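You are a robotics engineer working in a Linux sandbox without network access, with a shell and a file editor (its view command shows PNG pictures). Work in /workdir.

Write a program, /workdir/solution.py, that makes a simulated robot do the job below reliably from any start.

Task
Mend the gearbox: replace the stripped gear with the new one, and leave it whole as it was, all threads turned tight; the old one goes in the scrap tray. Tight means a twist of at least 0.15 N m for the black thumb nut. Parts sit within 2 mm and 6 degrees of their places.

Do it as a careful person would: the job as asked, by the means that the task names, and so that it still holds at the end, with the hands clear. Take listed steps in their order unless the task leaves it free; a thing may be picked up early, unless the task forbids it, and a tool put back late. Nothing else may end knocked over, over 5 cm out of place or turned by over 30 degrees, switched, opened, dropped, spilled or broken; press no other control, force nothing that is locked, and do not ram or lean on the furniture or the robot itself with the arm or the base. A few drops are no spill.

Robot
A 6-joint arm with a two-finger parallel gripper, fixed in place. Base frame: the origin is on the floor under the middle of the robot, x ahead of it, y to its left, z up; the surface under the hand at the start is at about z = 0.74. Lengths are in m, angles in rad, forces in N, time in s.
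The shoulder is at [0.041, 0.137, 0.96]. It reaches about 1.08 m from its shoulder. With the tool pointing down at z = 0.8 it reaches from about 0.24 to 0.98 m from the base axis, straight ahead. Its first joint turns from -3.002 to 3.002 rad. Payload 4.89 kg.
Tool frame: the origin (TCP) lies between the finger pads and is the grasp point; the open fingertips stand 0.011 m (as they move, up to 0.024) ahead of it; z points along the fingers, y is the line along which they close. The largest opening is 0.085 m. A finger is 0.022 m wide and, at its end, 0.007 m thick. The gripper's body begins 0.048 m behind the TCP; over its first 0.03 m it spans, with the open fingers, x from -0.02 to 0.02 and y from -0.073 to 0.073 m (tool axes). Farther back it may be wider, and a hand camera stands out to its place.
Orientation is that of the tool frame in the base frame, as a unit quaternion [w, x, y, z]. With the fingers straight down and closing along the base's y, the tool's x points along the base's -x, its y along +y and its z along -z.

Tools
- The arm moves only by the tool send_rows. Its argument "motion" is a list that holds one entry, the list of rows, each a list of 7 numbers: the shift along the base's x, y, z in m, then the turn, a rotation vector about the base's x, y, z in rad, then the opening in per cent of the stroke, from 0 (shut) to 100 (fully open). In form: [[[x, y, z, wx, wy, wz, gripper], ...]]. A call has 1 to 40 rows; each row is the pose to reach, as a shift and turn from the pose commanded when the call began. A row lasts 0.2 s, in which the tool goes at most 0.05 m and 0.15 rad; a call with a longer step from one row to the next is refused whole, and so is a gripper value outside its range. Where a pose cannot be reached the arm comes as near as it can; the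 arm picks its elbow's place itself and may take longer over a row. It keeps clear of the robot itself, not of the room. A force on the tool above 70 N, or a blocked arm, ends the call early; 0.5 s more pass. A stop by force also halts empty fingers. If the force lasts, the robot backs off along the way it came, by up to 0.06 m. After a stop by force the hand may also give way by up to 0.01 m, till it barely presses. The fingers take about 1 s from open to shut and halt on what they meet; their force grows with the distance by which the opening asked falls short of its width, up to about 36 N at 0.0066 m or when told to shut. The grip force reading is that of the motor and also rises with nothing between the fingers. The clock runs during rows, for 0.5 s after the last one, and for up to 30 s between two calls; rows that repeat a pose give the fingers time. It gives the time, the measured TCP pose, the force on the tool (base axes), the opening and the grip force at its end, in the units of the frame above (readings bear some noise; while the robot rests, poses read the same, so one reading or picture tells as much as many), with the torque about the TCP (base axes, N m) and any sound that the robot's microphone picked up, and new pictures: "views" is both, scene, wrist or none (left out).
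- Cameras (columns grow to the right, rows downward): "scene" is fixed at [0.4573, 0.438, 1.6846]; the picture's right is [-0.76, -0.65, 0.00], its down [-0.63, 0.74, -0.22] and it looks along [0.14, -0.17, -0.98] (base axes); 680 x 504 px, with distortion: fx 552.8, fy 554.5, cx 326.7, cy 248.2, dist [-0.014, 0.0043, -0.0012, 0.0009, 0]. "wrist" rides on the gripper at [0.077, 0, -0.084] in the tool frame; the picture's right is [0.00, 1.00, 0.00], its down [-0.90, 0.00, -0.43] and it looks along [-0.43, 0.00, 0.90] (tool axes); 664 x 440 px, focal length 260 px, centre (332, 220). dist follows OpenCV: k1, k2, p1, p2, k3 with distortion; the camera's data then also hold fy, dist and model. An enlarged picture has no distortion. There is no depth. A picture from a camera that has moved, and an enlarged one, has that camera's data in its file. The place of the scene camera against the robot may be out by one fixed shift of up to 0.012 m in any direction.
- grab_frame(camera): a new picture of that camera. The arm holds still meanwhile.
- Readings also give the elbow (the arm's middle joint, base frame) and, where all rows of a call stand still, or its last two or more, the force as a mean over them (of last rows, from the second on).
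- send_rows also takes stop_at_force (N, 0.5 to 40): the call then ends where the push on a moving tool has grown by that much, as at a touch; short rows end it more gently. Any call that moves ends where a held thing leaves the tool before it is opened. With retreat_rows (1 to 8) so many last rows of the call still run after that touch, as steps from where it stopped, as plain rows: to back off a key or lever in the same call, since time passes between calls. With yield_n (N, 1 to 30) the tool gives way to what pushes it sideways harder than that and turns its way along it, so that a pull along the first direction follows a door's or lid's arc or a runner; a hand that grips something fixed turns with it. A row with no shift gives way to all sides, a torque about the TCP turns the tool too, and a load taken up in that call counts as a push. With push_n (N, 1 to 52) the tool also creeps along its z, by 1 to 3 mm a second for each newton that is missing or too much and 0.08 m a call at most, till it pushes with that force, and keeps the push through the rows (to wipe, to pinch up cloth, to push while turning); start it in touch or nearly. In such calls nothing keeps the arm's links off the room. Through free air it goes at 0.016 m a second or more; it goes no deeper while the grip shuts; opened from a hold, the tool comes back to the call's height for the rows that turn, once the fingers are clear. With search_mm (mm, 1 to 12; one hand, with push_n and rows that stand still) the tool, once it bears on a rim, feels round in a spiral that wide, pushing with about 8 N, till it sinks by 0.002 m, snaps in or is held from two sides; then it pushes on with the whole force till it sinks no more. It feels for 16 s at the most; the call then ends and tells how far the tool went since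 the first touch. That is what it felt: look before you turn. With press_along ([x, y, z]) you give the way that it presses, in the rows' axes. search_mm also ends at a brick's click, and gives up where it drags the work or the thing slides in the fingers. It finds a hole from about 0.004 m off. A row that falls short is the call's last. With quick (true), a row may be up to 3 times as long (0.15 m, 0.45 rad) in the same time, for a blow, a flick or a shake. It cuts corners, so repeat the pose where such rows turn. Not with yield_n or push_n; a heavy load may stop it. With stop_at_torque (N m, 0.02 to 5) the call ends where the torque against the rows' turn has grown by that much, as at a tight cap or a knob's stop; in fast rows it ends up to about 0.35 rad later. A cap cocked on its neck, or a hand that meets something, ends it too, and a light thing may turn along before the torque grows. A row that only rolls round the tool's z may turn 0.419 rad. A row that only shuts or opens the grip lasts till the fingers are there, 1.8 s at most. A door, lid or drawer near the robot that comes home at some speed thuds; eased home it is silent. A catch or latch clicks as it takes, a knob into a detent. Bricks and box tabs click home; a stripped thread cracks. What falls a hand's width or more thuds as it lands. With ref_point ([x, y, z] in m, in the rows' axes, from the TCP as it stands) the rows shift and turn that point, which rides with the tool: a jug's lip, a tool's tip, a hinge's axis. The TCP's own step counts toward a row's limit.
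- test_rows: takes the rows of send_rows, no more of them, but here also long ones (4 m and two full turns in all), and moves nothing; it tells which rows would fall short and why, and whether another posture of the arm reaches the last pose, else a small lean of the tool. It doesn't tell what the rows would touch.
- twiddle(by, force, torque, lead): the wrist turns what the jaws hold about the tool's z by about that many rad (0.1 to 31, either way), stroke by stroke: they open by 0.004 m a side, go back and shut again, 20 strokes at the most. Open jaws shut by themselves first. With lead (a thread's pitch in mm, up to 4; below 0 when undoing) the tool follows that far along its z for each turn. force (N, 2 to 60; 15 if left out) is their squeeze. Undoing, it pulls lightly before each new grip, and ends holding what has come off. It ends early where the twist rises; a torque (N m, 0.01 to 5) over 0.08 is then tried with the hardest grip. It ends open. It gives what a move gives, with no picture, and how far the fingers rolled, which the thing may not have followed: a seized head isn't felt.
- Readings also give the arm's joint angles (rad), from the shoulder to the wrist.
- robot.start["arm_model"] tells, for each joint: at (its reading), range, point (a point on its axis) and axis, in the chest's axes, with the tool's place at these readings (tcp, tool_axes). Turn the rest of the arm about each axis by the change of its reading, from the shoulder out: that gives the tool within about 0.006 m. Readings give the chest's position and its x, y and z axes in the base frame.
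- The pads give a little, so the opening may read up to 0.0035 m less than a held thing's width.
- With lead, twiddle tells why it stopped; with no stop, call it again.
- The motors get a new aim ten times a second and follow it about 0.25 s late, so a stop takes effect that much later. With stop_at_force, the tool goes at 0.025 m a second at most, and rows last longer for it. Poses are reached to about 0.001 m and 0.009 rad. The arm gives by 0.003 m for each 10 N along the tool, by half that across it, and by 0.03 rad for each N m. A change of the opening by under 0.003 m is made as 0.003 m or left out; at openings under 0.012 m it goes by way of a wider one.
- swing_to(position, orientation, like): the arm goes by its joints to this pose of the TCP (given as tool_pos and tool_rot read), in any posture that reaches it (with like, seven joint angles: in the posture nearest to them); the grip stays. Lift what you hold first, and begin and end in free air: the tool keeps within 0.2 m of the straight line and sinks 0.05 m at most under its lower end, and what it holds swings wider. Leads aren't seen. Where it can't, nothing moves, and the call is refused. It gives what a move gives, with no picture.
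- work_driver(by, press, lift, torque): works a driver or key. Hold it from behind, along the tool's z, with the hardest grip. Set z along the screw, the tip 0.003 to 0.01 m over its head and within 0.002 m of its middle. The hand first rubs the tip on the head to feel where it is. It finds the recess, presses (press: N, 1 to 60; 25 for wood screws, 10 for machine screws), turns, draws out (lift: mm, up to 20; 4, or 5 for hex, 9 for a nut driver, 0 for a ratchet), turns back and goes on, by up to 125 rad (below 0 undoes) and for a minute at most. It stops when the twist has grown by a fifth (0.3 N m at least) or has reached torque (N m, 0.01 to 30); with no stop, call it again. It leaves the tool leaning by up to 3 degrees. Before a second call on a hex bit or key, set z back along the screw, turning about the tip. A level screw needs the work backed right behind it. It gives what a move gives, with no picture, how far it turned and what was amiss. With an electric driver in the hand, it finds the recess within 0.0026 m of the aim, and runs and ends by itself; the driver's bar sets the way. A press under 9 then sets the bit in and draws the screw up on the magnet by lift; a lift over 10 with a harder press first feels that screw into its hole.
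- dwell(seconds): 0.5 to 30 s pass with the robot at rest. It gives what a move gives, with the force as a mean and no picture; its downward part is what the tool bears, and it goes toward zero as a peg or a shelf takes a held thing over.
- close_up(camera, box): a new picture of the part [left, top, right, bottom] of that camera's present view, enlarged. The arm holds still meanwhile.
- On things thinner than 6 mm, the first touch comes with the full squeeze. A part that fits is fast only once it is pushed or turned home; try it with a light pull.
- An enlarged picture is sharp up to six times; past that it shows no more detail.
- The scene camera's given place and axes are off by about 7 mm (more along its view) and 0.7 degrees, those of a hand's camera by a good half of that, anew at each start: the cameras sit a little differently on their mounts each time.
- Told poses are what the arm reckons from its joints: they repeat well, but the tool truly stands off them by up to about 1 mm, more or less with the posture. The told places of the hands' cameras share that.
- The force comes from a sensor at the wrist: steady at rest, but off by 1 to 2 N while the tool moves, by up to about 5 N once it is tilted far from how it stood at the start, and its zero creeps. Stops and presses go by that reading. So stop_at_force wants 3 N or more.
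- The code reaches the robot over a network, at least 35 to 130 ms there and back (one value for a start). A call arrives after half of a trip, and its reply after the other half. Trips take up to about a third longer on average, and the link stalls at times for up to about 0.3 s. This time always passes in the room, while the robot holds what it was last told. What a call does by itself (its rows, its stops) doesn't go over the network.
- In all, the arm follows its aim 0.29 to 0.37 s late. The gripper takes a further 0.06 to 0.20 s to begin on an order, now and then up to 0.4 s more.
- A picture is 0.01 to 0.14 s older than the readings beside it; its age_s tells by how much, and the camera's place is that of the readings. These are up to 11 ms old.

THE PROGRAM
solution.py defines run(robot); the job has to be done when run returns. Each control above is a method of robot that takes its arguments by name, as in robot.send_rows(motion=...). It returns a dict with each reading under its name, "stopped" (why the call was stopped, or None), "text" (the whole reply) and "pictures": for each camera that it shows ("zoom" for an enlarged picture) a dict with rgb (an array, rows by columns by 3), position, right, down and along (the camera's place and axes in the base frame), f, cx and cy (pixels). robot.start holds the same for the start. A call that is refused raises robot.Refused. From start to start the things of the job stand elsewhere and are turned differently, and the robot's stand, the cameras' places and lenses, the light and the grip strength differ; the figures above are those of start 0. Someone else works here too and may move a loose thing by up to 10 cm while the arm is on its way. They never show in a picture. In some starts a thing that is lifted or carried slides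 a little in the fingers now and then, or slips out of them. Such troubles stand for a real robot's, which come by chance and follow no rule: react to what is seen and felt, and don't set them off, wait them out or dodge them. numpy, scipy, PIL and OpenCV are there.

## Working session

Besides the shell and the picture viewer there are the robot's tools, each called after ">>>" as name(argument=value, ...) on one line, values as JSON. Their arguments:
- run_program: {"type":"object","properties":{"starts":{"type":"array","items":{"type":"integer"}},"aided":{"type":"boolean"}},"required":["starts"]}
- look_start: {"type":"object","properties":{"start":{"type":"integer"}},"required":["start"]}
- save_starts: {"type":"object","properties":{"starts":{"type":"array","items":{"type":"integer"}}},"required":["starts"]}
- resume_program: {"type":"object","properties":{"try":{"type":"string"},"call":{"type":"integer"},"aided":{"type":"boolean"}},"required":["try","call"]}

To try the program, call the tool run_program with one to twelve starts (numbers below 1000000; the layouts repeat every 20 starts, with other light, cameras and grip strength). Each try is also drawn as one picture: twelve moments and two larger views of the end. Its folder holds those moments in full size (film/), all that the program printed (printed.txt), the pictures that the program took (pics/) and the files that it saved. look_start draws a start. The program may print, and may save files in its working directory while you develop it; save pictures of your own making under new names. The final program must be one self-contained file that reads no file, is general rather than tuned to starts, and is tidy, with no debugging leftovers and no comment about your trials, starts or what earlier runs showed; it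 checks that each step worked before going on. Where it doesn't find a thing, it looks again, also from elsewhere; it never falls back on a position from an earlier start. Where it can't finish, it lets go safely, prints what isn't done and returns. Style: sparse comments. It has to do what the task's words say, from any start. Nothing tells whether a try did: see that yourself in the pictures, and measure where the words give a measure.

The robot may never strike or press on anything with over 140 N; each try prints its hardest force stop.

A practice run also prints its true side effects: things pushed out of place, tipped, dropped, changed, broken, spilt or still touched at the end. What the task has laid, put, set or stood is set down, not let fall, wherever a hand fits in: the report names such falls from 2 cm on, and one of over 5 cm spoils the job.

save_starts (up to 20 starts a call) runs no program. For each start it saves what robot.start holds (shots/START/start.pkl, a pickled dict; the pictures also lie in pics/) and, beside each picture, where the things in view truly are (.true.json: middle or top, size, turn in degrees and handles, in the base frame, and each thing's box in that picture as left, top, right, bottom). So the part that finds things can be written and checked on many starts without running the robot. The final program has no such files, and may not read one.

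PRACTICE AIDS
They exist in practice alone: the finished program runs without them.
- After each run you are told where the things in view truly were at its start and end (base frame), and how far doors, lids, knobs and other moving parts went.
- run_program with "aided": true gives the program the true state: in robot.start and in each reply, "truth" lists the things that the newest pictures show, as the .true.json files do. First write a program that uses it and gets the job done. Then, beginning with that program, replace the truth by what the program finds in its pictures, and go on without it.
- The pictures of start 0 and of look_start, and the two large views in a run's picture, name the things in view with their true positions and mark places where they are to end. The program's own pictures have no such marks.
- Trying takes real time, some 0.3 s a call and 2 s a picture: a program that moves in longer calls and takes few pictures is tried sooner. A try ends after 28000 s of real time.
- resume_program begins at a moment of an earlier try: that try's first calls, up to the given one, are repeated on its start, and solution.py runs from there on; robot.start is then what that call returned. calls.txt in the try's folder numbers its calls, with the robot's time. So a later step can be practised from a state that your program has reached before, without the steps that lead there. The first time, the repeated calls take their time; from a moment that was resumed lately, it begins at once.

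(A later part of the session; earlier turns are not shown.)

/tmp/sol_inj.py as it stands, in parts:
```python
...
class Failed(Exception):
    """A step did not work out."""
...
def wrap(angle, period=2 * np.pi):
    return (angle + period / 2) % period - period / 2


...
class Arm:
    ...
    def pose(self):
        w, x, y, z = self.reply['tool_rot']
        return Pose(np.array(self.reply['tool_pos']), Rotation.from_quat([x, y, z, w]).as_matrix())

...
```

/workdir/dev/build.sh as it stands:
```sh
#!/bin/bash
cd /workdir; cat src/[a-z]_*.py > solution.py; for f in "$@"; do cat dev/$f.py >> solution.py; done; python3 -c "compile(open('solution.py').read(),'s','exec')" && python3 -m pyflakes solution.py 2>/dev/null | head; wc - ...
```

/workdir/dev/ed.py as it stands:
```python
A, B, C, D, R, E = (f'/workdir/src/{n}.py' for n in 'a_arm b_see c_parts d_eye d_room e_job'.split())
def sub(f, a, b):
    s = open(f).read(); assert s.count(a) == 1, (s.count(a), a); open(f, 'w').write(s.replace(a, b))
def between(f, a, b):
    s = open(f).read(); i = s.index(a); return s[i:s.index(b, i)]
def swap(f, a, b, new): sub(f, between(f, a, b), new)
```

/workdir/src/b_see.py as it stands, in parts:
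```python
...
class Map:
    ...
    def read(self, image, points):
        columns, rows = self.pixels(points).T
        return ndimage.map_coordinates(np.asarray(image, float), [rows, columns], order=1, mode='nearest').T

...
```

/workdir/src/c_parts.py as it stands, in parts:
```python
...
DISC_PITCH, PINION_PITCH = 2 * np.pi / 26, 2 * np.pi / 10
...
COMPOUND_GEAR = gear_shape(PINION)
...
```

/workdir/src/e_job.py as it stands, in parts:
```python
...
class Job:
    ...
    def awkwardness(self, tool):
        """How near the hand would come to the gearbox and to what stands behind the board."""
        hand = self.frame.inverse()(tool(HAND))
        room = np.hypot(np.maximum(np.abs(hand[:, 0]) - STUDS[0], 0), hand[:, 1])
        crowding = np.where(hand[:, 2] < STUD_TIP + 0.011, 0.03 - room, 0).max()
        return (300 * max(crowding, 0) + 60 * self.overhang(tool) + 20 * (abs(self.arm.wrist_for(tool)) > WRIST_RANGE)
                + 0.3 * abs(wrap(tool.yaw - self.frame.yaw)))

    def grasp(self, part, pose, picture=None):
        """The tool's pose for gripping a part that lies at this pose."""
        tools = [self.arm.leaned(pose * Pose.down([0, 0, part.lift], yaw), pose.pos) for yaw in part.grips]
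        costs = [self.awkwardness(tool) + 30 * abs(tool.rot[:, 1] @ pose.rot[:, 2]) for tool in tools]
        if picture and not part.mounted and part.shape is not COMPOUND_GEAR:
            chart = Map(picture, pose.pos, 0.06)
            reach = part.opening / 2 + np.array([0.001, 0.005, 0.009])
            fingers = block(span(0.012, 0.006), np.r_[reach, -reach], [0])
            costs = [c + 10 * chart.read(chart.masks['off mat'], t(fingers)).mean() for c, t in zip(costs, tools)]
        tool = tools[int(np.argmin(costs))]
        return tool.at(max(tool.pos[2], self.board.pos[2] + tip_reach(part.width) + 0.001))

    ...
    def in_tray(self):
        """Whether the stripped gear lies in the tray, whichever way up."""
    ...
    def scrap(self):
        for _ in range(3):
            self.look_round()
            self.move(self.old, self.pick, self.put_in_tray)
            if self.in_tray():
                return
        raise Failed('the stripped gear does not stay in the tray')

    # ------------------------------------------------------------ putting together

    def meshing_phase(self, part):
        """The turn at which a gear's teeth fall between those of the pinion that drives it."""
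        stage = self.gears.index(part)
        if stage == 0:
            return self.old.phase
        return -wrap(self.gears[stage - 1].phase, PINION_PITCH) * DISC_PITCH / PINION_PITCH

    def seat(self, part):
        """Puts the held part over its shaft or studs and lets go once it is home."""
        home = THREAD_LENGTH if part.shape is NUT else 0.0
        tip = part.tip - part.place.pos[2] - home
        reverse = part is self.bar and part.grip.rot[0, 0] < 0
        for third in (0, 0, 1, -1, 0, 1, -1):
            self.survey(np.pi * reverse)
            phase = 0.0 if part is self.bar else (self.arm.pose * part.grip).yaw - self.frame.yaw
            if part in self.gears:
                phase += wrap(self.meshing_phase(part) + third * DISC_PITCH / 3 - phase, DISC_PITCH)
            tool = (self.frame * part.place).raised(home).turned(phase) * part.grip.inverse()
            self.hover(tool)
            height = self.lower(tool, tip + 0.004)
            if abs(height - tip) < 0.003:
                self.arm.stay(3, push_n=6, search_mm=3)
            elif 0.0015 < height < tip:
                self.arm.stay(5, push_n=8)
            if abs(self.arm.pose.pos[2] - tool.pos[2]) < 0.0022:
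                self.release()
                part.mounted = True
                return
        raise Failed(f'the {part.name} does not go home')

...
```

>>> run_program(starts=[73,74,75,76,77,78,79,80,81,82,83,84])

```text
start 73: the program ran to its end; ended at 718 s after 391 calls; force stops 0; side effects: none; picture: runs/036_start73/film.png
truly, at the start (base frame, m): new gear middle [0.641, 0.148, 0.757], turned -97.0 degrees; blue gear middle [0.617, 0.39, 0.806], turned -90.0 degrees; red drum gear middle [0.617, 0.353, 0.813], turned -90.0 degrees; top bar middle [0.617, 0.4, 0.824], turned -90.0 degrees; black thumb nut middle [0.617, 0.49, 0.834], turned -90.0 degrees; black thumb nut middle [0.617, 0.31, 0.834], turned -90.0 degrees; stripped gear middle [0.618, 0.426, 0.799], turned -90.0 degrees; scrap top [0.642, 0.645, 0.753], turned -90.0 degrees
truly, at the end (base frame, m): new gear middle [0.617, 0.427, 0.799], turned -90.0 degrees; blue gear middle [0.618, 0.39, 0.806], turned -90.0 degrees; red drum gear middle [0.617, 0.353, 0.813], turned -104.0 degrees; top bar middle [0.618, 0.399, 0.824], turned -90.0 degrees; black thumb nut middle [0.618, 0.49, 0.834], turned -136.0 degrees; black thumb nut middle [0.617, 0.31, 0.834], turned -119.0 degrees; stripped gear middle [0.644, 0.643, 0.761], turned -87.0 degrees; scrap top [0.642, 0.645, 0.753], turned -90.0 degrees; motor pinion middle [0.618, 0.463, 0.794], turned to -0.0 degrees (shut 0.0, open 360.0); gearbox frame middle [0.617, 0.4, 0.793], turned -90.0 degrees; gearbox project board middle [0.632, 0.4, 0.75], turned -90.0 degrees; gearbox leaflet middle [0.904, 0.4, 0.873], turned -91.0 degrees; scrap tray middle [0.642, 0.645, 0.759], turned -90.0 degrees
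truly, parts that move: motor pinion turns from 0 (shut) to 360 (open) degrees: -0 at the start, -0 to -0 on the way, -0 at the end
The nut at the drum end is tight at 0.29 N m after 6.0 turns.
The nut at the motor end is tight at 0.35 N m after 6.0 turns.
The gearbox is mended.

start 74: the program ran to its end; ended at 755 s after 405 calls; force stops 0; side effects: none; picture: runs/036_start74/film.png
truly, at the start (base frame, m): new gear middle [0.595, 0.166, 0.757], turned 12.0 degrees; blue gear middle [0.617, 0.34, 0.806], turned -90.0 degrees; red drum gear middle [0.617, 0.303, 0.813], turned -90.0 degrees; top bar middle [0.617, 0.35, 0.824], turned -90.0 degrees; black thumb nut middle [0.617, 0.44, 0.834], turned -90.0 degrees; black thumb nut middle [0.617, 0.26, 0.834], turned -90.0 degrees; stripped gear middle [0.618, 0.376, 0.799], turned -90.0 degrees; scrap top [0.642, 0.595, 0.753], turned -90.0 degrees
truly, at the end (base frame, m): new gear middle [0.617, 0.377, 0.799], turned 21.0 degrees; blue gear middle [0.617, 0.34, 0.806], turned -91.0 degrees; red drum gear middle [0.617, 0.304, 0.813], turned -89.0 degrees; top bar middle [0.618, 0.35, 0.824], turned -90.0 degrees; black thumb nut middle [0.617, 0.44, 0.834], turned -130.0 degrees; black thumb nut middle [0.617, 0.26, 0.834], turned -118.0 degrees; stripped gear middle [0.643, 0.594, 0.761], turned -87.0 degrees; scrap top [0.642, 0.595, 0.753], turned -90.0 degrees; motor pinion middle [0.617, 0.413, 0.794], turned to 0.0 degrees (shut 0.0, open 360.0); gearbox frame middle [0.617, 0.35, 0.793], turned -90.0 degrees; gearbox project board middle [0.632, 0.35, 0.75], turned -90.0 degrees; gearbox leaflet middle [0.9, 0.35, 0.873], turned -90.0 degrees; scrap tray middle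 [0.642, 0.595, 0.759], turned -90.0 degrees
truly, parts that move: motor pinion turns from 0 (shut) to 360 (open) degrees: -0 at the start, -0 to -0 on the way, 0 at the end
The nut at the drum end is tight at 0.30 N m after 6.0 turns.
The nut at the motor end is tight at 0.35 N m after 6.0 turns.
The gearbox is mended.

start 75: the program ran to its end; ended at 756 s after 397 calls; force stops 0; side effects: none; picture: runs/036_start75/film.png
truly, at the start (base frame, m): new gear middle [0.657, 0.219, 0.757], turned -64.0 degrees; blue gear middle [0.617, 0.49, 0.806], turned -90.0 degrees; red drum gear middle [0.617, 0.453, 0.813], turned -90.0 degrees; top bar middle [0.617, 0.5, 0.824], turned -90.0 degrees; black thumb nut middle [0.617, 0.59, 0.834], turned -90.0 degrees; black thumb nut middle [0.617, 0.41, 0.834], turned -90.0 degrees; stripped gear middle [0.618, 0.526, 0.799], turned -90.0 degrees; scrap top [0.578, 0.681, 0.753], turned -11.0 degrees; teal club t-shirt middle [0.619, -0.031, 0.772], its own corners (two of the hem, then the upper outer ends) [[0.615, 0.048, 0.741], [0.623, -0.024, 0.741], [0.521, -0.08, 0.741], [0.696, 0.024, 0.741]], the middle of its top edge [0.597, -0.115, 0.745], 20% lying open; blue plug middle [0.809, -0.103, 0.746], turned -180.0 degrees; blue lead middle [0.835, 0.006, 0.743]
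truly, at the end (base frame, m): new gear middle [0.617, 0.527, 0.799], turned -49.0 degrees; blue gear middle [0.617, 0.49, 0.806], turned -92.0 degrees; red drum gear middle [0.617, 0.453, 0.813], turned -89.0 degrees; top bar middle [0.617, 0.5, 0.824], turned -90.0 degrees; black thumb nut middle [0.617, 0.59, 0.834], turned -141.0 degrees; black thumb nut middle [0.617, 0.41, 0.834], turned -123.0 degrees; stripped gear middle [0.581, 0.68, 0.761], turned -113.0 degrees; scrap top [0.578, 0.681, 0.753], turned -11.0 degrees; motor pinion middle [0.617, 0.563, 0.794], turned to -0.0 degrees (shut 0.0, open 360.0); gearbox frame middle [0.617, 0.5, 0.793], turned -90.0 degrees; gearbox project board middle [0.632, 0.5, 0.75], turned -90.0 degrees; scrap tray middle [0.578, 0.681, 0.759], turned -11.0 degrees; gearbox leaflet middle [0.907, 0.484, 0.873], turned -92.0 degrees
truly, parts that move: motor pinion turns from 0 (shut) to 360 (open) degrees: -0 at the start, -0 to -0 on the way, -0 at the end
The nut at the drum end is tight at 0.32 N m after 6.0 turns.
The nut at the motor end is tight at 0.29 N m after 6.0 turns.
The gearbox is mended.

start 76: the program ran to its end; ended at 746 s after 410 calls; force stops 0; side effects: none; picture: runs/036_start76/film.png
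truly, at the start (base frame, m): new gear middle [0.681, 0.073, 0.757], turned 106.0 degrees; blue gear middle [0.667, 0.34, 0.806], turned -90.0 degrees; red drum gear middle [0.667, 0.303, 0.813], turned -90.0 degrees; top bar middle [0.667, 0.35, 0.824], turned -90.0 degrees; black thumb nut middle [0.667, 0.44, 0.834], turned -90.0 degrees; black thumb nut middle [0.667, 0.26, 0.834], turned -90.0 degrees; stripped gear middle [0.668, 0.376, 0.799], turned -90.0 degrees; scrap top [0.692, 0.595, 0.753], turned -90.0 degrees; motor pinion middle [0.667, 0.413, 0.794], turned to -0.0 degrees (shut 0.0, open 360.0); gearbox frame middle [0.667, 0.35, 0.793], turned -90.0 degrees
truly, at the end (base frame, m): new gear middle [0.668, 0.376, 0.799], turned 90.0 degrees; blue gear middle [0.668, 0.34, 0.806], turned -90.0 degrees; red drum gear middle [0.668, 0.303, 0.813], turned -90.0 degrees; top bar middle [0.668, 0.349, 0.824], turned -90.0 degrees; black thumb nut middle [0.668, 0.44, 0.834], turned 176.0 degrees; black thumb nut middle [0.667, 0.26, 0.834], turned -115.0 degrees; stripped gear middle [0.695, 0.593, 0.761], turned -87.0 degrees; scrap top [0.692, 0.595, 0.753], turned -90.0 degrees; motor pinion middle [0.667, 0.413, 0.794], turned to -0.0 degrees (shut 0.0, open 360.0); gearbox frame middle [0.667, 0.35, 0.793], turned -90.0 degrees; gearbox project board middle [0.682, 0.35, 0.75], turned -90.0 degrees; gearbox leaflet middle [0.95, 0.35, 0.873], turned -90.0 degrees; scrap tray middle [0.692, 0.595, 0.759], turned -90.0 degrees
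truly, parts that move: motor pinion turns from 0 (shut) to 360 (open) degrees: -0 at the start, -0 to -0 on the way, -0 at the end
The nut at the drum end is tight at 0.31 N m after 6.0 turns.
The nut at the motor end is tight at 0.33 N m after 6.2 turns.
The gearbox is mended.

start 77: the program ran to its end; ended at 784 s after 435 calls; force stops 0; side effects: none; picture: runs/036_start77/film.png
truly, at the start (base frame, m): new gear middle [0.578, 0.172, 0.757], turned 69.0 degrees; blue gear middle [0.617, 0.39, 0.806], turned -90.0 degrees; red drum gear middle [0.617, 0.353, 0.813], turned -90.0 degrees; top bar middle [0.617, 0.4, 0.824], turned -90.0 degrees; black thumb nut middle [0.617, 0.49, 0.834], turned -90.0 degrees; black thumb nut middle [0.617, 0.31, 0.834], turned -90.0 degrees; stripped gear middle [0.618, 0.426, 0.799], turned -90.0 degrees; scrap top [0.614, 0.586, 0.753], turned -17.0 degrees; gearbox frame middle [0.617, 0.4, 0.793], turned -90.0 degrees; gearbox project board middle [0.632, 0.4, 0.75], turned -90.0 degrees; motor pinion middle [0.617, 0.463, 0.794], turned to -0.0 degrees (shut 0.0, open 360.0); gearbox leaflet middle [0.903, 0.405, 0.873], turned -90.0 degrees; teal club t-shirt middle [0.619, -0.131, 0.772], its own corners (two of the hem, then the upper outer ends) [[0.615, -0.052, 0.741], [0.623, -0.124, 0.741], [0.521, -0.18, 0.741], [0.696, -0.076, 0.741]], the middle of its top edge [0.597, -0.215, 0.745], 20% lying open; green lead middle [0.889, 0.095, 0.743]
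truly, at the end (base frame, m): new gear middle [0.617, 0.426, 0.799], turned 48.0 degrees; blue gear middle [0.617, 0.389, 0.806], turned 22.0 degrees; red drum gear middle [0.617, 0.353, 0.813], turned -79.0 degrees; top bar middle [0.617, 0.399, 0.824], turned -90.0 degrees; black thumb nut middle [0.618, 0.489, 0.834], turned -138.0 degrees; black thumb nut middle [0.616, 0.309, 0.834], turned -142.0 degrees; stripped gear middle [0.616, 0.584, 0.761], turned -132.0 degrees; scrap top [0.614, 0.586, 0.753], turned -17.0 degrees; motor pinion middle [0.617, 0.462, 0.794], turned to -0.0 degrees (shut 0.0, open 360.0); gearbox frame middle [0.617, 0.399, 0.793], turned -91.0 degrees; gearbox project board middle [0.632, 0.4, 0.75], turned -90.0 degrees; scrap tray middle [0.614, 0.586, 0.759], turned -17.0 degrees; gearbox leaflet middle [0.903, 0.405, 0.873], turned -90.0 degrees
truly, parts that move: motor pinion turns from 0 (shut) to 360 (open) degrees: -0 at the start, -0 to -0 on the way, -0 at the end
The nut at the drum end is tight at 0.33 N m after 6.1 turns.
The nut at the motor end is tight at 0.30 N m after 6.0 turns.
The gearbox is mended.

start 78: the program ran to its end; ended at 726 s after 412 calls; force stops 0; side effects: none; picture: runs/036_start78/film.png
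truly, at the start (base frame, m): new gear middle [0.645, 0.145, 0.757], turned -40.0 degrees; blue gear middle [0.617, 0.39, 0.806], turned -90.0 degrees; red drum gear middle [0.617, 0.353, 0.813], turned -90.0 degrees; top bar middle [0.617, 0.4, 0.824], turned -90.0 degrees; black thumb nut middle [0.617, 0.49, 0.834], turned -90.0 degrees; black thumb nut middle [0.617, 0.31, 0.834], turned -90.0 degrees; stripped gear middle [0.618, 0.426, 0.799], turned -90.0 degrees; scrap top [0.642, 0.645, 0.753], turned -90.0 degrees; motor pinion middle [0.617, 0.463, 0.794], turned to -0.0 degrees (shut 0.0, open 360.0); gearbox frame middle [0.617, 0.4, 0.793], turned -90.0 degrees; gearbox project board middle [0.632, 0.4, 0.75], turned -90.0 degrees
truly, at the end (base frame, m): new gear middle [0.616, 0.426, 0.799], turned -49.0 degrees; blue gear middle [0.616, 0.39, 0.806], turned -92.0 degrees; red drum gear middle [0.615, 0.353, 0.813], turned -104.0 degrees; top bar middle [0.616, 0.4, 0.824], turned -91.0 degrees; black thumb nut middle [0.617, 0.489, 0.834], turned -136.0 degrees; black thumb nut middle [0.615, 0.309, 0.834], turned -124.0 degrees; stripped gear middle [0.643, 0.643, 0.761], turned -87.0 degrees; scrap top [0.642, 0.645, 0.753], turned -90.0 degrees; motor pinion middle [0.617, 0.462, 0.794], turned to 0.0 degrees (shut 0.0, open 360.0); gearbox frame middle [0.616, 0.399, 0.793], turned -91.0 degrees; gearbox project board middle [0.632, 0.4, 0.75], turned -90.0 degrees; gearbox leaflet middle [0.9, 0.4, 0.873], turned -90.0 degrees; scrap tray middle [0.642, 0.645, 0.759], turned -90.0 degrees
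truly, parts that move: motor pinion turns from 0 (shut) to 360 (open) degrees: -0 at the start, -0 to -0 on the way, 0 at the end
The nut at the drum end is tight at 0.37 N m after 6.0 turns.
The nut at the motor end is tight at 0.35 N m after 6.0 turns.
The gearbox is mended.

start 79: the program ran to its end; ended at 733 s after 402 calls; force stops 0; side effects: none; picture: runs/036_start79/film.png
truly, at the start (base frame, m): new gear middle [0.649, -0.032, 0.757], turned 93.0 degrees; blue gear middle [0.617, 0.19, 0.806], turned -90.0 degrees; red drum gear middle [0.617, 0.154, 0.813], turned -90.0 degrees; top bar middle [0.617, 0.2, 0.824], turned -90.0 degrees; black thumb nut middle [0.617, 0.29, 0.834], turned -90.0 degrees; black thumb nut middle [0.617, 0.11, 0.834], turned -90.0 degrees; stripped gear middle [0.618, 0.227, 0.799], turned -90.0 degrees; scrap top [0.642, 0.445, 0.753], turned -90.0 degrees; motor pinion middle [0.617, 0.263, 0.794], turned to -0.0 degrees (shut 0.0, open 360.0); gearbox frame middle [0.617, 0.2, 0.793], turned -90.0 degrees; scrap tray middle [0.642, 0.445, 0.759], turned -90.0 degrees; gearbox project board middle [0.632, 0.2, 0.75], turned -90.0 degrees
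truly, at the end (base frame, m): new gear middle [0.618, 0.226, 0.799], turned 90.0 degrees; blue gear middle [0.617, 0.189, 0.806], turned -90.0 degrees; red drum gear middle [0.617, 0.153, 0.813], turned -76.0 degrees; top bar middle [0.618, 0.199, 0.824], turned -90.0 degrees; black thumb nut middle [0.618, 0.29, 0.834], turned -122.0 degrees; black thumb nut middle [0.617, 0.11, 0.834], turned -103.0 degrees; stripped gear middle [0.643, 0.443, 0.761], turned -89.0 degrees; scrap top [0.642, 0.445, 0.753], turned -90.0 degrees; motor pinion middle [0.618, 0.263, 0.794], turned to -0.0 degrees (shut 0.0, open 360.0); gearbox frame middle [0.617, 0.2, 0.793], turned -90.0 degrees; gearbox project board middle [0.632, 0.2, 0.75], turned -90.0 degrees; gearbox leaflet middle [0.907, 0.192, 0.873], turned -91.0 degrees; scrap tray middle [0.642, 0.445, 0.759], turned -90.0 degrees
truly, parts that move: motor pinion turns from 0 (shut) to 360 (open) degrees: -0 at the start, -0 to -0 on the way, -0 at the end
The nut at the drum end is tight at 0.36 N m after 6.0 turns.
The nut at the motor end is tight at 0.35 N m after 6.0 turns.
The gearbox is mended.

start 80: the program ran to its end; ended at 733 s after 397 calls; force stops 0; side effects: none; picture: runs/036_start80/film.png
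truly, at the start (base frame, m): new gear middle [0.605, 0.108, 0.757], turned -41.0 degrees; blue gear middle [0.667, 0.29, 0.806], turned -90.0 degrees; red drum gear middle [0.667, 0.254, 0.813], turned -90.0 degrees; top bar middle [0.667, 0.3, 0.824], turned -90.0 degrees; black thumb nut middle [0.667, 0.39, 0.834], turned -90.0 degrees; black thumb nut middle [0.667, 0.21, 0.834], turned -90.0 degrees; stripped gear middle [0.668, 0.327, 0.799], turned -90.0 degrees; scrap top [0.692, 0.545, 0.753], turned -90.0 degrees; motor pinion middle [0.667, 0.363, 0.794], turned to -0.0 degrees (shut 0.0, open 360.0); gearbox frame middle [0.667, 0.3, 0.793], turned -90.0 degrees; gearbox project board middle [0.682, 0.3, 0.75], turned -90.0 degrees
truly, at the end (base frame, m): new gear middle [0.667, 0.327, 0.799], turned -48.0 degrees; blue gear middle [0.667, 0.291, 0.806], turned -92.0 degrees; red drum gear middle [0.667, 0.254, 0.813], turned -89.0 degrees; top bar middle [0.668, 0.301, 0.824], turned -90.0 degrees; black thumb nut middle [0.667, 0.39, 0.834], turned -124.0 degrees; black thumb nut middle [0.667, 0.21, 0.834], turned -106.0 degrees; stripped gear middle [0.694, 0.544, 0.761], turned -89.0 degrees; scrap top [0.692, 0.545, 0.753], turned -90.0 degrees; motor pinion middle [0.667, 0.363, 0.794], turned to -0.0 degrees (shut 0.0, open 360.0); gearbox frame middle [0.667, 0.3, 0.793], turned -90.0 degrees; gearbox project board middle [0.682, 0.3, 0.75], turned -90.0 degrees; gearbox leaflet middle [0.95, 0.3, 0.873], turned -90.0 degrees; scrap tray middle [0.692, 0.545, 0.759], turned -90.0 degrees
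truly, parts that move: motor pinion turns from 0 (shut) to 360 (open) degrees: -0 at the start, -0 to -0 on the way, -0 at the end
The nut at the drum end is tight at 0.31 N m after 6.0 turns.
The nut at the motor end is tight at 0.34 N m after 6.0 turns.
The gearbox is mended.

start 81: the program ran to its end; ended at 730 s after 399 calls; force stops 0; side effects: none; picture: runs/036_start81/film.png
truly, at the start (base frame, m): new gear middle [0.678, 0.177, 0.757], turned -164.0 degrees; blue gear middle [0.617, 0.39, 0.806], turned -90.0 degrees; red drum gear middle [0.617, 0.353, 0.813], turned -90.0 degrees; top bar middle [0.617, 0.4, 0.824], turned -90.0 degrees; black thumb nut middle [0.617, 0.49, 0.834], turned -90.0 degrees; black thumb nut middle [0.617, 0.31, 0.834], turned -90.0 degrees; stripped gear middle [0.618, 0.426, 0.799], turned -90.0 degrees; scrap top [0.642, 0.645, 0.753], turned -90.0 degrees; motor pinion middle [0.617, 0.463, 0.794], turned to -0.0 degrees (shut 0.0, open 360.0); gearbox frame middle [0.617, 0.4, 0.793], turned -90.0 degrees
truly, at the end (base frame, m): new gear middle [0.617, 0.427, 0.799], turned -159.0 degrees; blue gear middle [0.617, 0.39, 0.806], turned -91.0 degrees; red drum gear middle [0.617, 0.354, 0.813], turned -103.0 degrees; top bar middle [0.617, 0.4, 0.824], turned -90.0 degrees; black thumb nut middle [0.617, 0.49, 0.834], turned -133.0 degrees; black thumb nut middle [0.617, 0.31, 0.834], turned -121.0 degrees; stripped gear middle [0.643, 0.645, 0.761], turned -87.0 degrees; scrap top [0.642, 0.645, 0.753], turned -90.0 degrees; motor pinion middle [0.617, 0.463, 0.794], turned to 0.0 degrees (shut 0.0, open 360.0); gearbox frame middle [0.617, 0.4, 0.793], turned -90.0 degrees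; gearbox project board middle [0.632, 0.4, 0.75], turned -90.0 degrees; gearbox leaflet middle [0.9, 0.4, 0.873], turned -90.0 degrees; scrap tray middle [0.642, 0.645, 0.759], turned -90.0 degrees
truly, parts that move: motor pinion turns from 0 (shut) to 360 (open) degrees: -0 at the start, -0 to -0 on the way, 0 at the end
The nut at the drum end is tight at 0.32 N m after 6.0 turns.
The nut at the motor end is tight at 0.34 N m after 6.0 turns.
The gearbox is mended.

start 82: the program ran to its end; ended at 737 s after 401 calls; force stops 0; side effects: none; picture: runs/036_start82/film.png
truly, at the start (base frame, m): new gear middle [0.58, 0.076, 0.757], turned 70.0 degrees; blue gear middle [0.617, 0.29, 0.806], turned -90.0 degrees; red drum gear middle [0.617, 0.253, 0.813], turned -90.0 degrees; top bar middle [0.617, 0.3, 0.824], turned -90.0 degrees; black thumb nut middle [0.617, 0.39, 0.834], turned -90.0 degrees; black thumb nut middle [0.617, 0.21, 0.834], turned -90.0 degrees; stripped gear middle [0.618, 0.326, 0.799], turned -90.0 degrees; scrap top [0.588, 0.477, 0.753], turned -88.0 degrees; motor pinion middle [0.617, 0.363, 0.794], turned to -0.0 degrees (shut 0.0, open 360.0); gearbox frame middle [0.617, 0.3, 0.793], turned -90.0 degrees; gearbox project board middle [0.632, 0.3, 0.75], turned -90.0 degrees; scrap tray middle [0.588, 0.477, 0.759], turned -88.0 degrees; gearbox leaflet middle [0.9, 0.3, 0.873], turned -90.0 degrees
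truly, at the end (base frame, m): new gear middle [0.617, 0.327, 0.799], turned 48.0 degrees; blue gear middle [0.617, 0.29, 0.806], turned -88.0 degrees; red drum gear middle [0.617, 0.253, 0.813], turned -77.0 degrees; top bar middle [0.617, 0.3, 0.824], turned -90.0 degrees; black thumb nut middle [0.617, 0.39, 0.834], turned -123.0 degrees; black thumb nut middle [0.617, 0.21, 0.834], turned -109.0 degrees; stripped gear middle [0.591, 0.475, 0.761], turned -124.0 degrees; scrap top [0.588, 0.477, 0.753], turned -88.0 degrees; motor pinion middle [0.617, 0.363, 0.794], turned to -0.0 degrees (shut 0.0, open 360.0); gearbox frame middle [0.617, 0.3, 0.793], turned -90.0 degrees; gearbox project board middle [0.632, 0.3, 0.75], turned -90.0 degrees; gearbox leaflet middle [0.9, 0.3, 0.873], turned -90.0 degrees; scrap tray middle [0.588, 0.477, 0.759], turned -88.0 degrees
truly, parts that move: motor pinion turns from 0 (shut) to 360 (open) degrees: -0 at the start, -0 to -0 on the way, -0 at the end
The nut at the drum end is tight at 0.30 N m after 6.0 turns.
The nut at the motor end is tight at 0.31 N m after 6.0 turns.
The gearbox is mended.

start 83: the program ran to its end; ended at 923 s after 506 calls; force stops 0; side effects: none; picture: runs/036_start83/film.png
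truly, at the start (base frame, m): new gear middle [0.617, 0.191, 0.757], turned -30.0 degrees; blue gear middle [0.617, 0.34, 0.806], turned -90.0 degrees; red drum gear middle [0.617, 0.303, 0.813], turned -90.0 degrees; top bar middle [0.617, 0.35, 0.824], turned -90.0 degrees; black thumb nut middle [0.617, 0.44, 0.834], turned -90.0 degrees; black thumb nut middle [0.617, 0.26, 0.834], turned -90.0 degrees; stripped gear middle [0.618, 0.376, 0.799], turned -90.0 degrees; scrap top [0.644, 0.536, 0.753], turned -158.0 degrees; gearbox frame middle [0.617, 0.35, 0.793], turned -90.0 degrees; gearbox project board middle [0.632, 0.35, 0.75], turned -90.0 degrees
truly, at the end (base frame, m): new gear middle [0.617, 0.378, 0.799], turned -21.0 degrees; blue gear middle [0.617, 0.341, 0.806], turned -90.0 degrees; red drum gear middle [0.616, 0.305, 0.813], turned -146.0 degrees; top bar middle [0.617, 0.351, 0.824], turned -91.0 degrees; black thumb nut middle [0.618, 0.441, 0.834], turned -111.0 degrees; black thumb nut middle [0.616, 0.261, 0.834], turned -118.0 degrees; stripped gear middle [0.643, 0.538, 0.761], turned -59.0 degrees; scrap top [0.644, 0.536, 0.753], turned -158.0 degrees; motor pinion middle [0.617, 0.414, 0.794], turned to -0.0 degrees (shut 0.0, open 360.0); gearbox frame middle [0.617, 0.351, 0.793], turned -91.0 degrees; gearbox project board middle [0.632, 0.35, 0.75], turned -90.0 degrees; gearbox leaflet middle [0.9, 0.35, 0.873], turned -90.0 degrees; scrap tray middle [0.644, 0.536, 0.759], turned -158.0 degrees
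truly, parts that move: motor pinion turns from 0 (shut) to 360 (open) degrees: -0 at the start, -0 to -0 on the way, -0 at the end
The red gear slipped out of the fingers.
The red gear slipped out of the fingers.
The nut at the drum end is tight at 0.34 N m after 6.0 turns.
The nut at the motor end is tight at 0.35 N m after 6.0 turns.
The gearbox is mended.

start 84: the program ran to its end; ended at 742 s after 404 calls; force stops 0; side effects: none; picture: runs/036_start84/film.png
truly, at the start (base frame, m): new gear middle [0.596, 0.175, 0.757], turned 103.0 degrees; blue gear middle [0.617, 0.39, 0.806], turned -90.0 degrees; red drum gear middle [0.617, 0.353, 0.813], turned -90.0 degrees; top bar middle [0.617, 0.4, 0.824], turned -90.0 degrees; black thumb nut middle [0.617, 0.49, 0.834], turned -90.0 degrees; black thumb nut middle [0.617, 0.31, 0.834], turned -90.0 degrees; stripped gear middle [0.618, 0.426, 0.799], turned -90.0 degrees; scrap top [0.642, 0.645, 0.753], turned -90.0 degrees; gearbox frame middle [0.617, 0.4, 0.793], turned -90.0 degrees; motor pinion middle [0.617, 0.463, 0.794], turned to -0.0 degrees (shut 0.0, open 360.0); gearbox project board middle [0.632, 0.4, 0.75], turned -90.0 degrees; teal club t-shirt middle [0.619, -0.131, 0.772], its own corners (two of the hem, then the upper outer ends) [[0.615, -0.052, 0.741], [0.623, -0.124, 0.741], [0.521, -0.18, 0.741], [0.696, -0.076, 0.741]], the middle of its top edge [0.597, -0.215, 0.745], 20% lying open
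truly, at the end (base frame, m): new gear middle [0.617, 0.427, 0.799], turned 90.0 degrees; blue gear middle [0.617, 0.39, 0.806], turned -90.0 degrees; red drum gear middle [0.617, 0.354, 0.813], turned -90.0 degrees; top bar middle [0.617, 0.4, 0.824], turned -90.0 degrees; black thumb nut middle [0.617, 0.49, 0.834], turned -135.0 degrees; black thumb nut middle [0.617, 0.31, 0.834], turned -138.0 degrees; stripped gear middle [0.643, 0.644, 0.761], turned -90.0 degrees; scrap top [0.642, 0.645, 0.753], turned -90.0 degrees; motor pinion middle [0.617, 0.463, 0.794], turned to -0.0 degrees (shut 0.0, open 360.0); gearbox frame middle [0.617, 0.4, 0.793], turned -90.0 degrees; gearbox project board middle [0.632, 0.4, 0.75], turned -90.0 degrees; gearbox leaflet middle [0.907, 0.416, 0.873], turned -90.0 degrees; scrap tray middle [0.642, 0.645, 0.759], turned -90.0 degrees
truly, parts that move: motor pinion turns from 0 (shut) to 360 (open) degrees: -0 at the start, -0 to -0 on the way, -0 at the end
The nut at the drum end is tight at 0.31 N m after 6.1 turns.
The nut at the motor end is tight at 0.29 N m after 6.0 turns.
The gearbox is mended.
```

```bash
cd /workdir && python3 - <<'EOF'
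exec(open('/workdir/dev/ed.py').read())
sub(E, """        if picture and not part.mounted and part.shape is not COMPOUND_GEAR:
""", """        if part in self.gears and not part.mounted:
            costs += np.abs(wrap(part.grips + part.phase, np.pi))
        if picture and not part.mounted and part.shape is not COMPOUND_GEAR:
""")
sub(E, """        costs = [self.awkwardness(tool) + 30 * abs(tool.rot[:, 1] @ pose.rot[:, 2]) for tool in tools]
""", """        costs = np.array([self.awkwardness(tool) + 30 * abs(tool.rot[:, 1] @ pose.rot[:, 2]) for tool in tools])
""")
sub(E, """            costs = [c + 10 * chart.read(chart.masks['off mat'], t(fingers)).mean() for c, t in zip(costs, tools)]
""", """            costs += [10 * chart.read(chart.masks['off mat'], tool(fingers)).mean() for tool in tools]
""")
sub(E, """            if self.in_tray():
                return
        raise Failed('the stripped gear does not stay in the tray')
""", """            if self.in_tray():
                return
        raise Failed('the stripped gear does not stay in the tray')
""")
swap(E, '''    def meshing_phase(self, part):''', '''    def seat(self, part):''', '''    def meshing_phase(self, part):
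        """The turn at which a gear's teeth fall between those of the pinion that drives it."""
        stage = self.gears.index(part)
        if stage == 0:
            return self.old.phase
        return -wrap(self.gears[stage - 1].phase, PINION_PITCH) * DISC_PITCH / PINION_PITCH

    def former_phase(self, part):
        return (self.old if part is self.gears[0] else part).phase

''')
sub(E, "np.abs(wrap(part.grips + part.phase, np.pi))", "np.abs(wrap(part.grips + self.former_phase(part), np.pi))")
sub(E, """            if part in self.gears:
                phase += wrap(self.meshing_phase""", """            if part in self.gears:
                phase += np.clip(wrap(self.former_phase(part) - phase, np.pi), -0.3, 0.3)
                phase += wrap(self.meshing_phase""")
EOF
sed -n '/def grasp/,/def hover/p' src/e_job.py; dev/build.sh hook
```

```text
    def grasp(self, part, pose, picture=None):
        """The tool's pose for gripping a part that lies at this pose."""
        tools = [self.arm.leaned(pose * Pose.down([0, 0, part.lift], yaw), pose.pos) for yaw in part.grips]
        costs = np.array([self.awkwardness(tool) + 30 * abs(tool.rot[:, 1] @ pose.rot[:, 2]) for tool in tools])
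        if part in self.gears and not part.mounted:
            costs += np.abs(wrap(part.grips + self.former_phase(part), np.pi))
        if picture and not part.mounted and part.shape is not COMPOUND_GEAR:
            chart = Map(picture, pose.pos, 0.06)
            reach = part.opening / 2 + np.array([0.001, 0.005, 0.009])
            fingers = block(span(0.012, 0.006), np.r_[reach, -reach], [0])
            costs += [10 * chart.read(chart.masks['off mat'], tool(fingers)).mean() for tool in tools]
        tool = tools[int(np.argmin(costs))]
        return tool.at(max(tool.pos[2], self.board.pos[2] + tip_reach(part.width) + 0.001))

    def hover(self, tool, opening=None):
1721 solution.py
```

>>> run_program(starts=[8,9,11], aided=true)

```text
start 8: the program ran to its end; ended at 739 s after 404 calls; force stops 0; side effects: none; picture: runs/037_start8/film.png
truly, at the start (base frame, m): new gear middle [0.713, 0.282, 0.757], turned 95.0 degrees; blue gear middle [0.717, 0.44, 0.806], turned -90.0 degrees; red drum gear middle [0.717, 0.403, 0.813], turned -90.0 degrees; top bar middle [0.717, 0.45, 0.824], turned -90.0 degrees; black thumb nut middle [0.717, 0.54, 0.834], turned -90.0 degrees; black thumb nut middle [0.717, 0.36, 0.834], turned -90.0 degrees; stripped gear middle [0.718, 0.476, 0.799], turned -90.0 degrees; scrap top [0.742, 0.695, 0.753], turned -90.0 degrees; teal club t-shirt middle [0.719, -0.081, 0.772], its own corners (two of the hem, then the upper outer ends) [[0.715, -0.002, 0.741], [0.723, -0.074, 0.741], [0.621, -0.13, 0.741], [0.796, -0.026, 0.741]], the middle of its top edge [0.697, -0.165, 0.745], 20% lying open
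truly, at the end (base frame, m): new gear middle [0.718, 0.476, 0.799], turned 90.0 degrees; blue gear middle [0.718, 0.44, 0.806], turned -90.0 degrees; red drum gear middle [0.718, 0.403, 0.813], turned -90.0 degrees; top bar middle [0.717, 0.45, 0.824], turned -90.0 degrees; black thumb nut middle [0.718, 0.54, 0.834], turned -130.0 degrees; black thumb nut middle [0.717, 0.36, 0.834], turned -120.0 degrees; stripped gear middle [0.741, 0.693, 0.761], turned -93.0 degrees; scrap top [0.742, 0.695, 0.753], turned -90.0 degrees; gearbox frame middle [0.718, 0.45, 0.793], turned -90.0 degrees; gearbox project board middle [0.732, 0.45, 0.75], turned -90.0 degrees; gearbox leaflet middle [1.0, 0.45, 0.873], turned -90.0 degrees; scrap tray middle [0.742, 0.695, 0.759], turned -90.0 degrees
truly, parts that move: motor pinion turns from 0 (shut) to 360 (open) degrees: -0 at the start, -0 to -0 on the way, 0 at the end
The nut at the drum end is tight at 0.29 N m after 6.0 turns.
The nut at the motor end is tight at 0.32 N m after 6.0 turns.
The gearbox is mended.

start 9: the program ran to its end; ended at 722 s after 412 calls; force stops 0; side effects: none; picture: runs/037_start9/film.png
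truly, at the start (base frame, m): new gear middle [0.458, 0.466, 0.757], turned 167.0 degrees; blue gear middle [0.302, 0.641, 0.806], turned -45.0 degrees; red drum gear middle [0.328, 0.616, 0.813], turned -45.0 degrees; top bar middle [0.295, 0.648, 0.824], turned -45.0 degrees; black thumb nut middle [0.231, 0.712, 0.834], turned -45.0 degrees; black thumb nut middle [0.359, 0.585, 0.834], turned -45.0 degrees; stripped gear middle [0.277, 0.668, 0.799], turned -45.0 degrees; scrap top [0.139, 0.839, 0.753], turned -45.0 degrees; gearbox frame middle [0.295, 0.648, 0.793], turned -45.0 degrees; motor pinion middle [0.25, 0.693, 0.794], turned to -0.0 degrees (shut 0.0, open 360.0); gearbox project board middle [0.305, 0.659, 0.75], turned -45.0 degrees; teal club t-shirt middle [0.672, 0.275, 0.772], its own corners (two of the hem, then the upper outer ends) [[0.613, 0.327, 0.741], [0.67, 0.282, 0.741], [0.637, 0.17, 0.741], [0.688, 0.368, 0.741]], the middle of its top edge [0.715, 0.199, 0.745], 20% lying open
truly, at the end (base frame, m): new gear middle [0.276, 0.668, 0.799], turned 135.0 degrees; blue gear middle [0.302, 0.642, 0.806], turned -45.0 degrees; red drum gear middle [0.328, 0.616, 0.813], turned -45.0 degrees; top bar middle [0.296, 0.648, 0.824], turned -45.0 degrees; black thumb nut middle [0.232, 0.712, 0.834], turned -82.0 degrees; black thumb nut middle [0.359, 0.585, 0.834], turned -64.0 degrees; stripped gear middle [0.141, 0.839, 0.761], turned -45.0 degrees; scrap top [0.139, 0.839, 0.753], turned -45.0 degrees; motor pinion middle [0.251, 0.693, 0.794], turned to -0.0 degrees (shut 0.0, open 360.0); gearbox frame middle [0.295, 0.649, 0.793], turned -45.0 degrees; gearbox project board middle [0.306, 0.659, 0.75], turned -45.0 degrees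; gearbox leaflet middle [0.494, 0.86, 0.873], turned -44.0 degrees; scrap tray middle [0.139, 0.839, 0.759], turned -45.0 degrees
truly, parts that move: motor pinion turns from 0 (shut) to 360 (open) degrees: -0 at the start, -0 to -0 on the way, -0 at the end
The nut at the drum end is tight at 0.25 N m after 6.0 turns.
The nut at the motor end is tight at 0.29 N m after 6.0 turns.
The gearbox is mended.

start 11: the program ran to its end; ended at 748 s after 422 calls; force stops 0; side effects: none; picture: runs/037_start11/film.png
truly, at the start (base frame, m): new gear middle [0.718, 0.069, 0.757], turned 124.0 degrees; blue gear middle [0.717, 0.29, 0.806], turned -90.0 degrees; red drum gear middle [0.717, 0.254, 0.813], turned -90.0 degrees; top bar middle [0.717, 0.3, 0.824], turned -90.0 degrees; black thumb nut middle [0.717, 0.39, 0.834], turned -90.0 degrees; black thumb nut middle [0.717, 0.21, 0.834], turned -90.0 degrees; stripped gear middle [0.718, 0.327, 0.799], turned -90.0 degrees; scrap top [0.708, 0.489, 0.753], turned -130.0 degrees; gearbox frame middle [0.717, 0.3, 0.793], turned -90.0 degrees; gearbox project board middle [0.732, 0.3, 0.75], turned -90.0 degrees; motor pinion middle [0.717, 0.363, 0.794], turned to -0.0 degrees (shut 0.0, open 360.0); teal club t-shirt middle [0.719, -0.231, 0.772], its own corners (two of the hem, then the upper outer ends) [[0.715, -0.152, 0.741], [0.723, -0.224, 0.741], [0.621, -0.28, 0.741], [0.796, -0.176, 0.741]], the middle of its top edge [0.697, -0.314, 0.745], 20% lying open
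truly, at the end (base frame, m): new gear middle [0.717, 0.327, 0.799], turned 104.0 degrees; blue gear middle [0.717, 0.29, 0.806], turned -95.0 degrees; red drum gear middle [0.717, 0.254, 0.813], turned -88.0 degrees; top bar middle [0.717, 0.3, 0.824], turned -90.0 degrees; black thumb nut middle [0.717, 0.391, 0.834], turned -123.0 degrees; black thumb nut middle [0.716, 0.211, 0.834], turned -110.0 degrees; stripped gear middle [0.709, 0.49, 0.761], turned -128.0 degrees; scrap top [0.708, 0.489, 0.753], turned -130.0 degrees; motor pinion middle [0.717, 0.364, 0.794], turned to -0.0 degrees (shut 0.0, open 360.0); gearbox frame middle [0.717, 0.301, 0.793], turned -90.0 degrees; gearbox project board middle [0.732, 0.3, 0.75], turned -90.0 degrees; scrap tray middle [0.708, 0.489, 0.759], turned -130.0 degrees; gearbox leaflet middle [1.0, 0.3, 0.873], turned -90.0 degrees
truly, parts that move: motor pinion turns from 0 (shut) to 360 (open) degrees: -0 at the start, -0 to -0 on the way, -0 at the end
The nut at the drum end is tight at 0.31 N m after 6.0 turns.
The nut at the motor end is tight at 0.29 N m after 6.0 turns.
The gearbox is mended.
```

```bash
cd /workdir && cat dev/build.sh && dev/build.sh && wc -l solution.py && awk 'length>120' solution.py | wc -l && python -m py_compile solution.py && diff dev/candidate1.txt solution.py; grep -n -i "debug\|truth\|open(\|pickle\|hook" solution.py
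```

```text
#!/bin/bash
cd /workdir; cat src/[a-z]_*.py > solution.py; for f in "$@"; do cat dev/$f.py >> solution.py; done; python3 -c "compile(open('solution.py').read(),'s','exec')" && python3 -m pyflakes solution.py 2>/dev/null | head; wc -l solution.py
1652 solution.py
1652 solution.py
0
1129c1129,1131
<         costs = [self.awkwardness(tool) + 30 * abs(tool.rot[:, 1] @ pose.rot[:, 2]) for tool in tools]
---
>         costs = np.array([self.awkwardness(tool) + 30 * abs(tool.rot[:, 1] @ pose.rot[:, 2]) for tool in tools])
>         if part in self.gears and not part.mounted:
>             costs += np.abs(wrap(part.grips + self.former_phase(part), np.pi))
1134c1136
<             costs = [c + 10 * chart.read(chart.masks['off mat'], t(fingers)).mean() for c, t in zip(costs, tools)]
---
>             costs += [10 * chart.read(chart.masks['off mat'], tool(fingers)).mean() for tool in tools]
1486a1489,1491
>     def former_phase(self, part):
>         return (self.old if part is self.gears[0] else part).phase
> 
1495a1501
>                 phase += np.clip(wrap(self.former_phase(part) - phase, np.pi), -0.3, 0.3)
```

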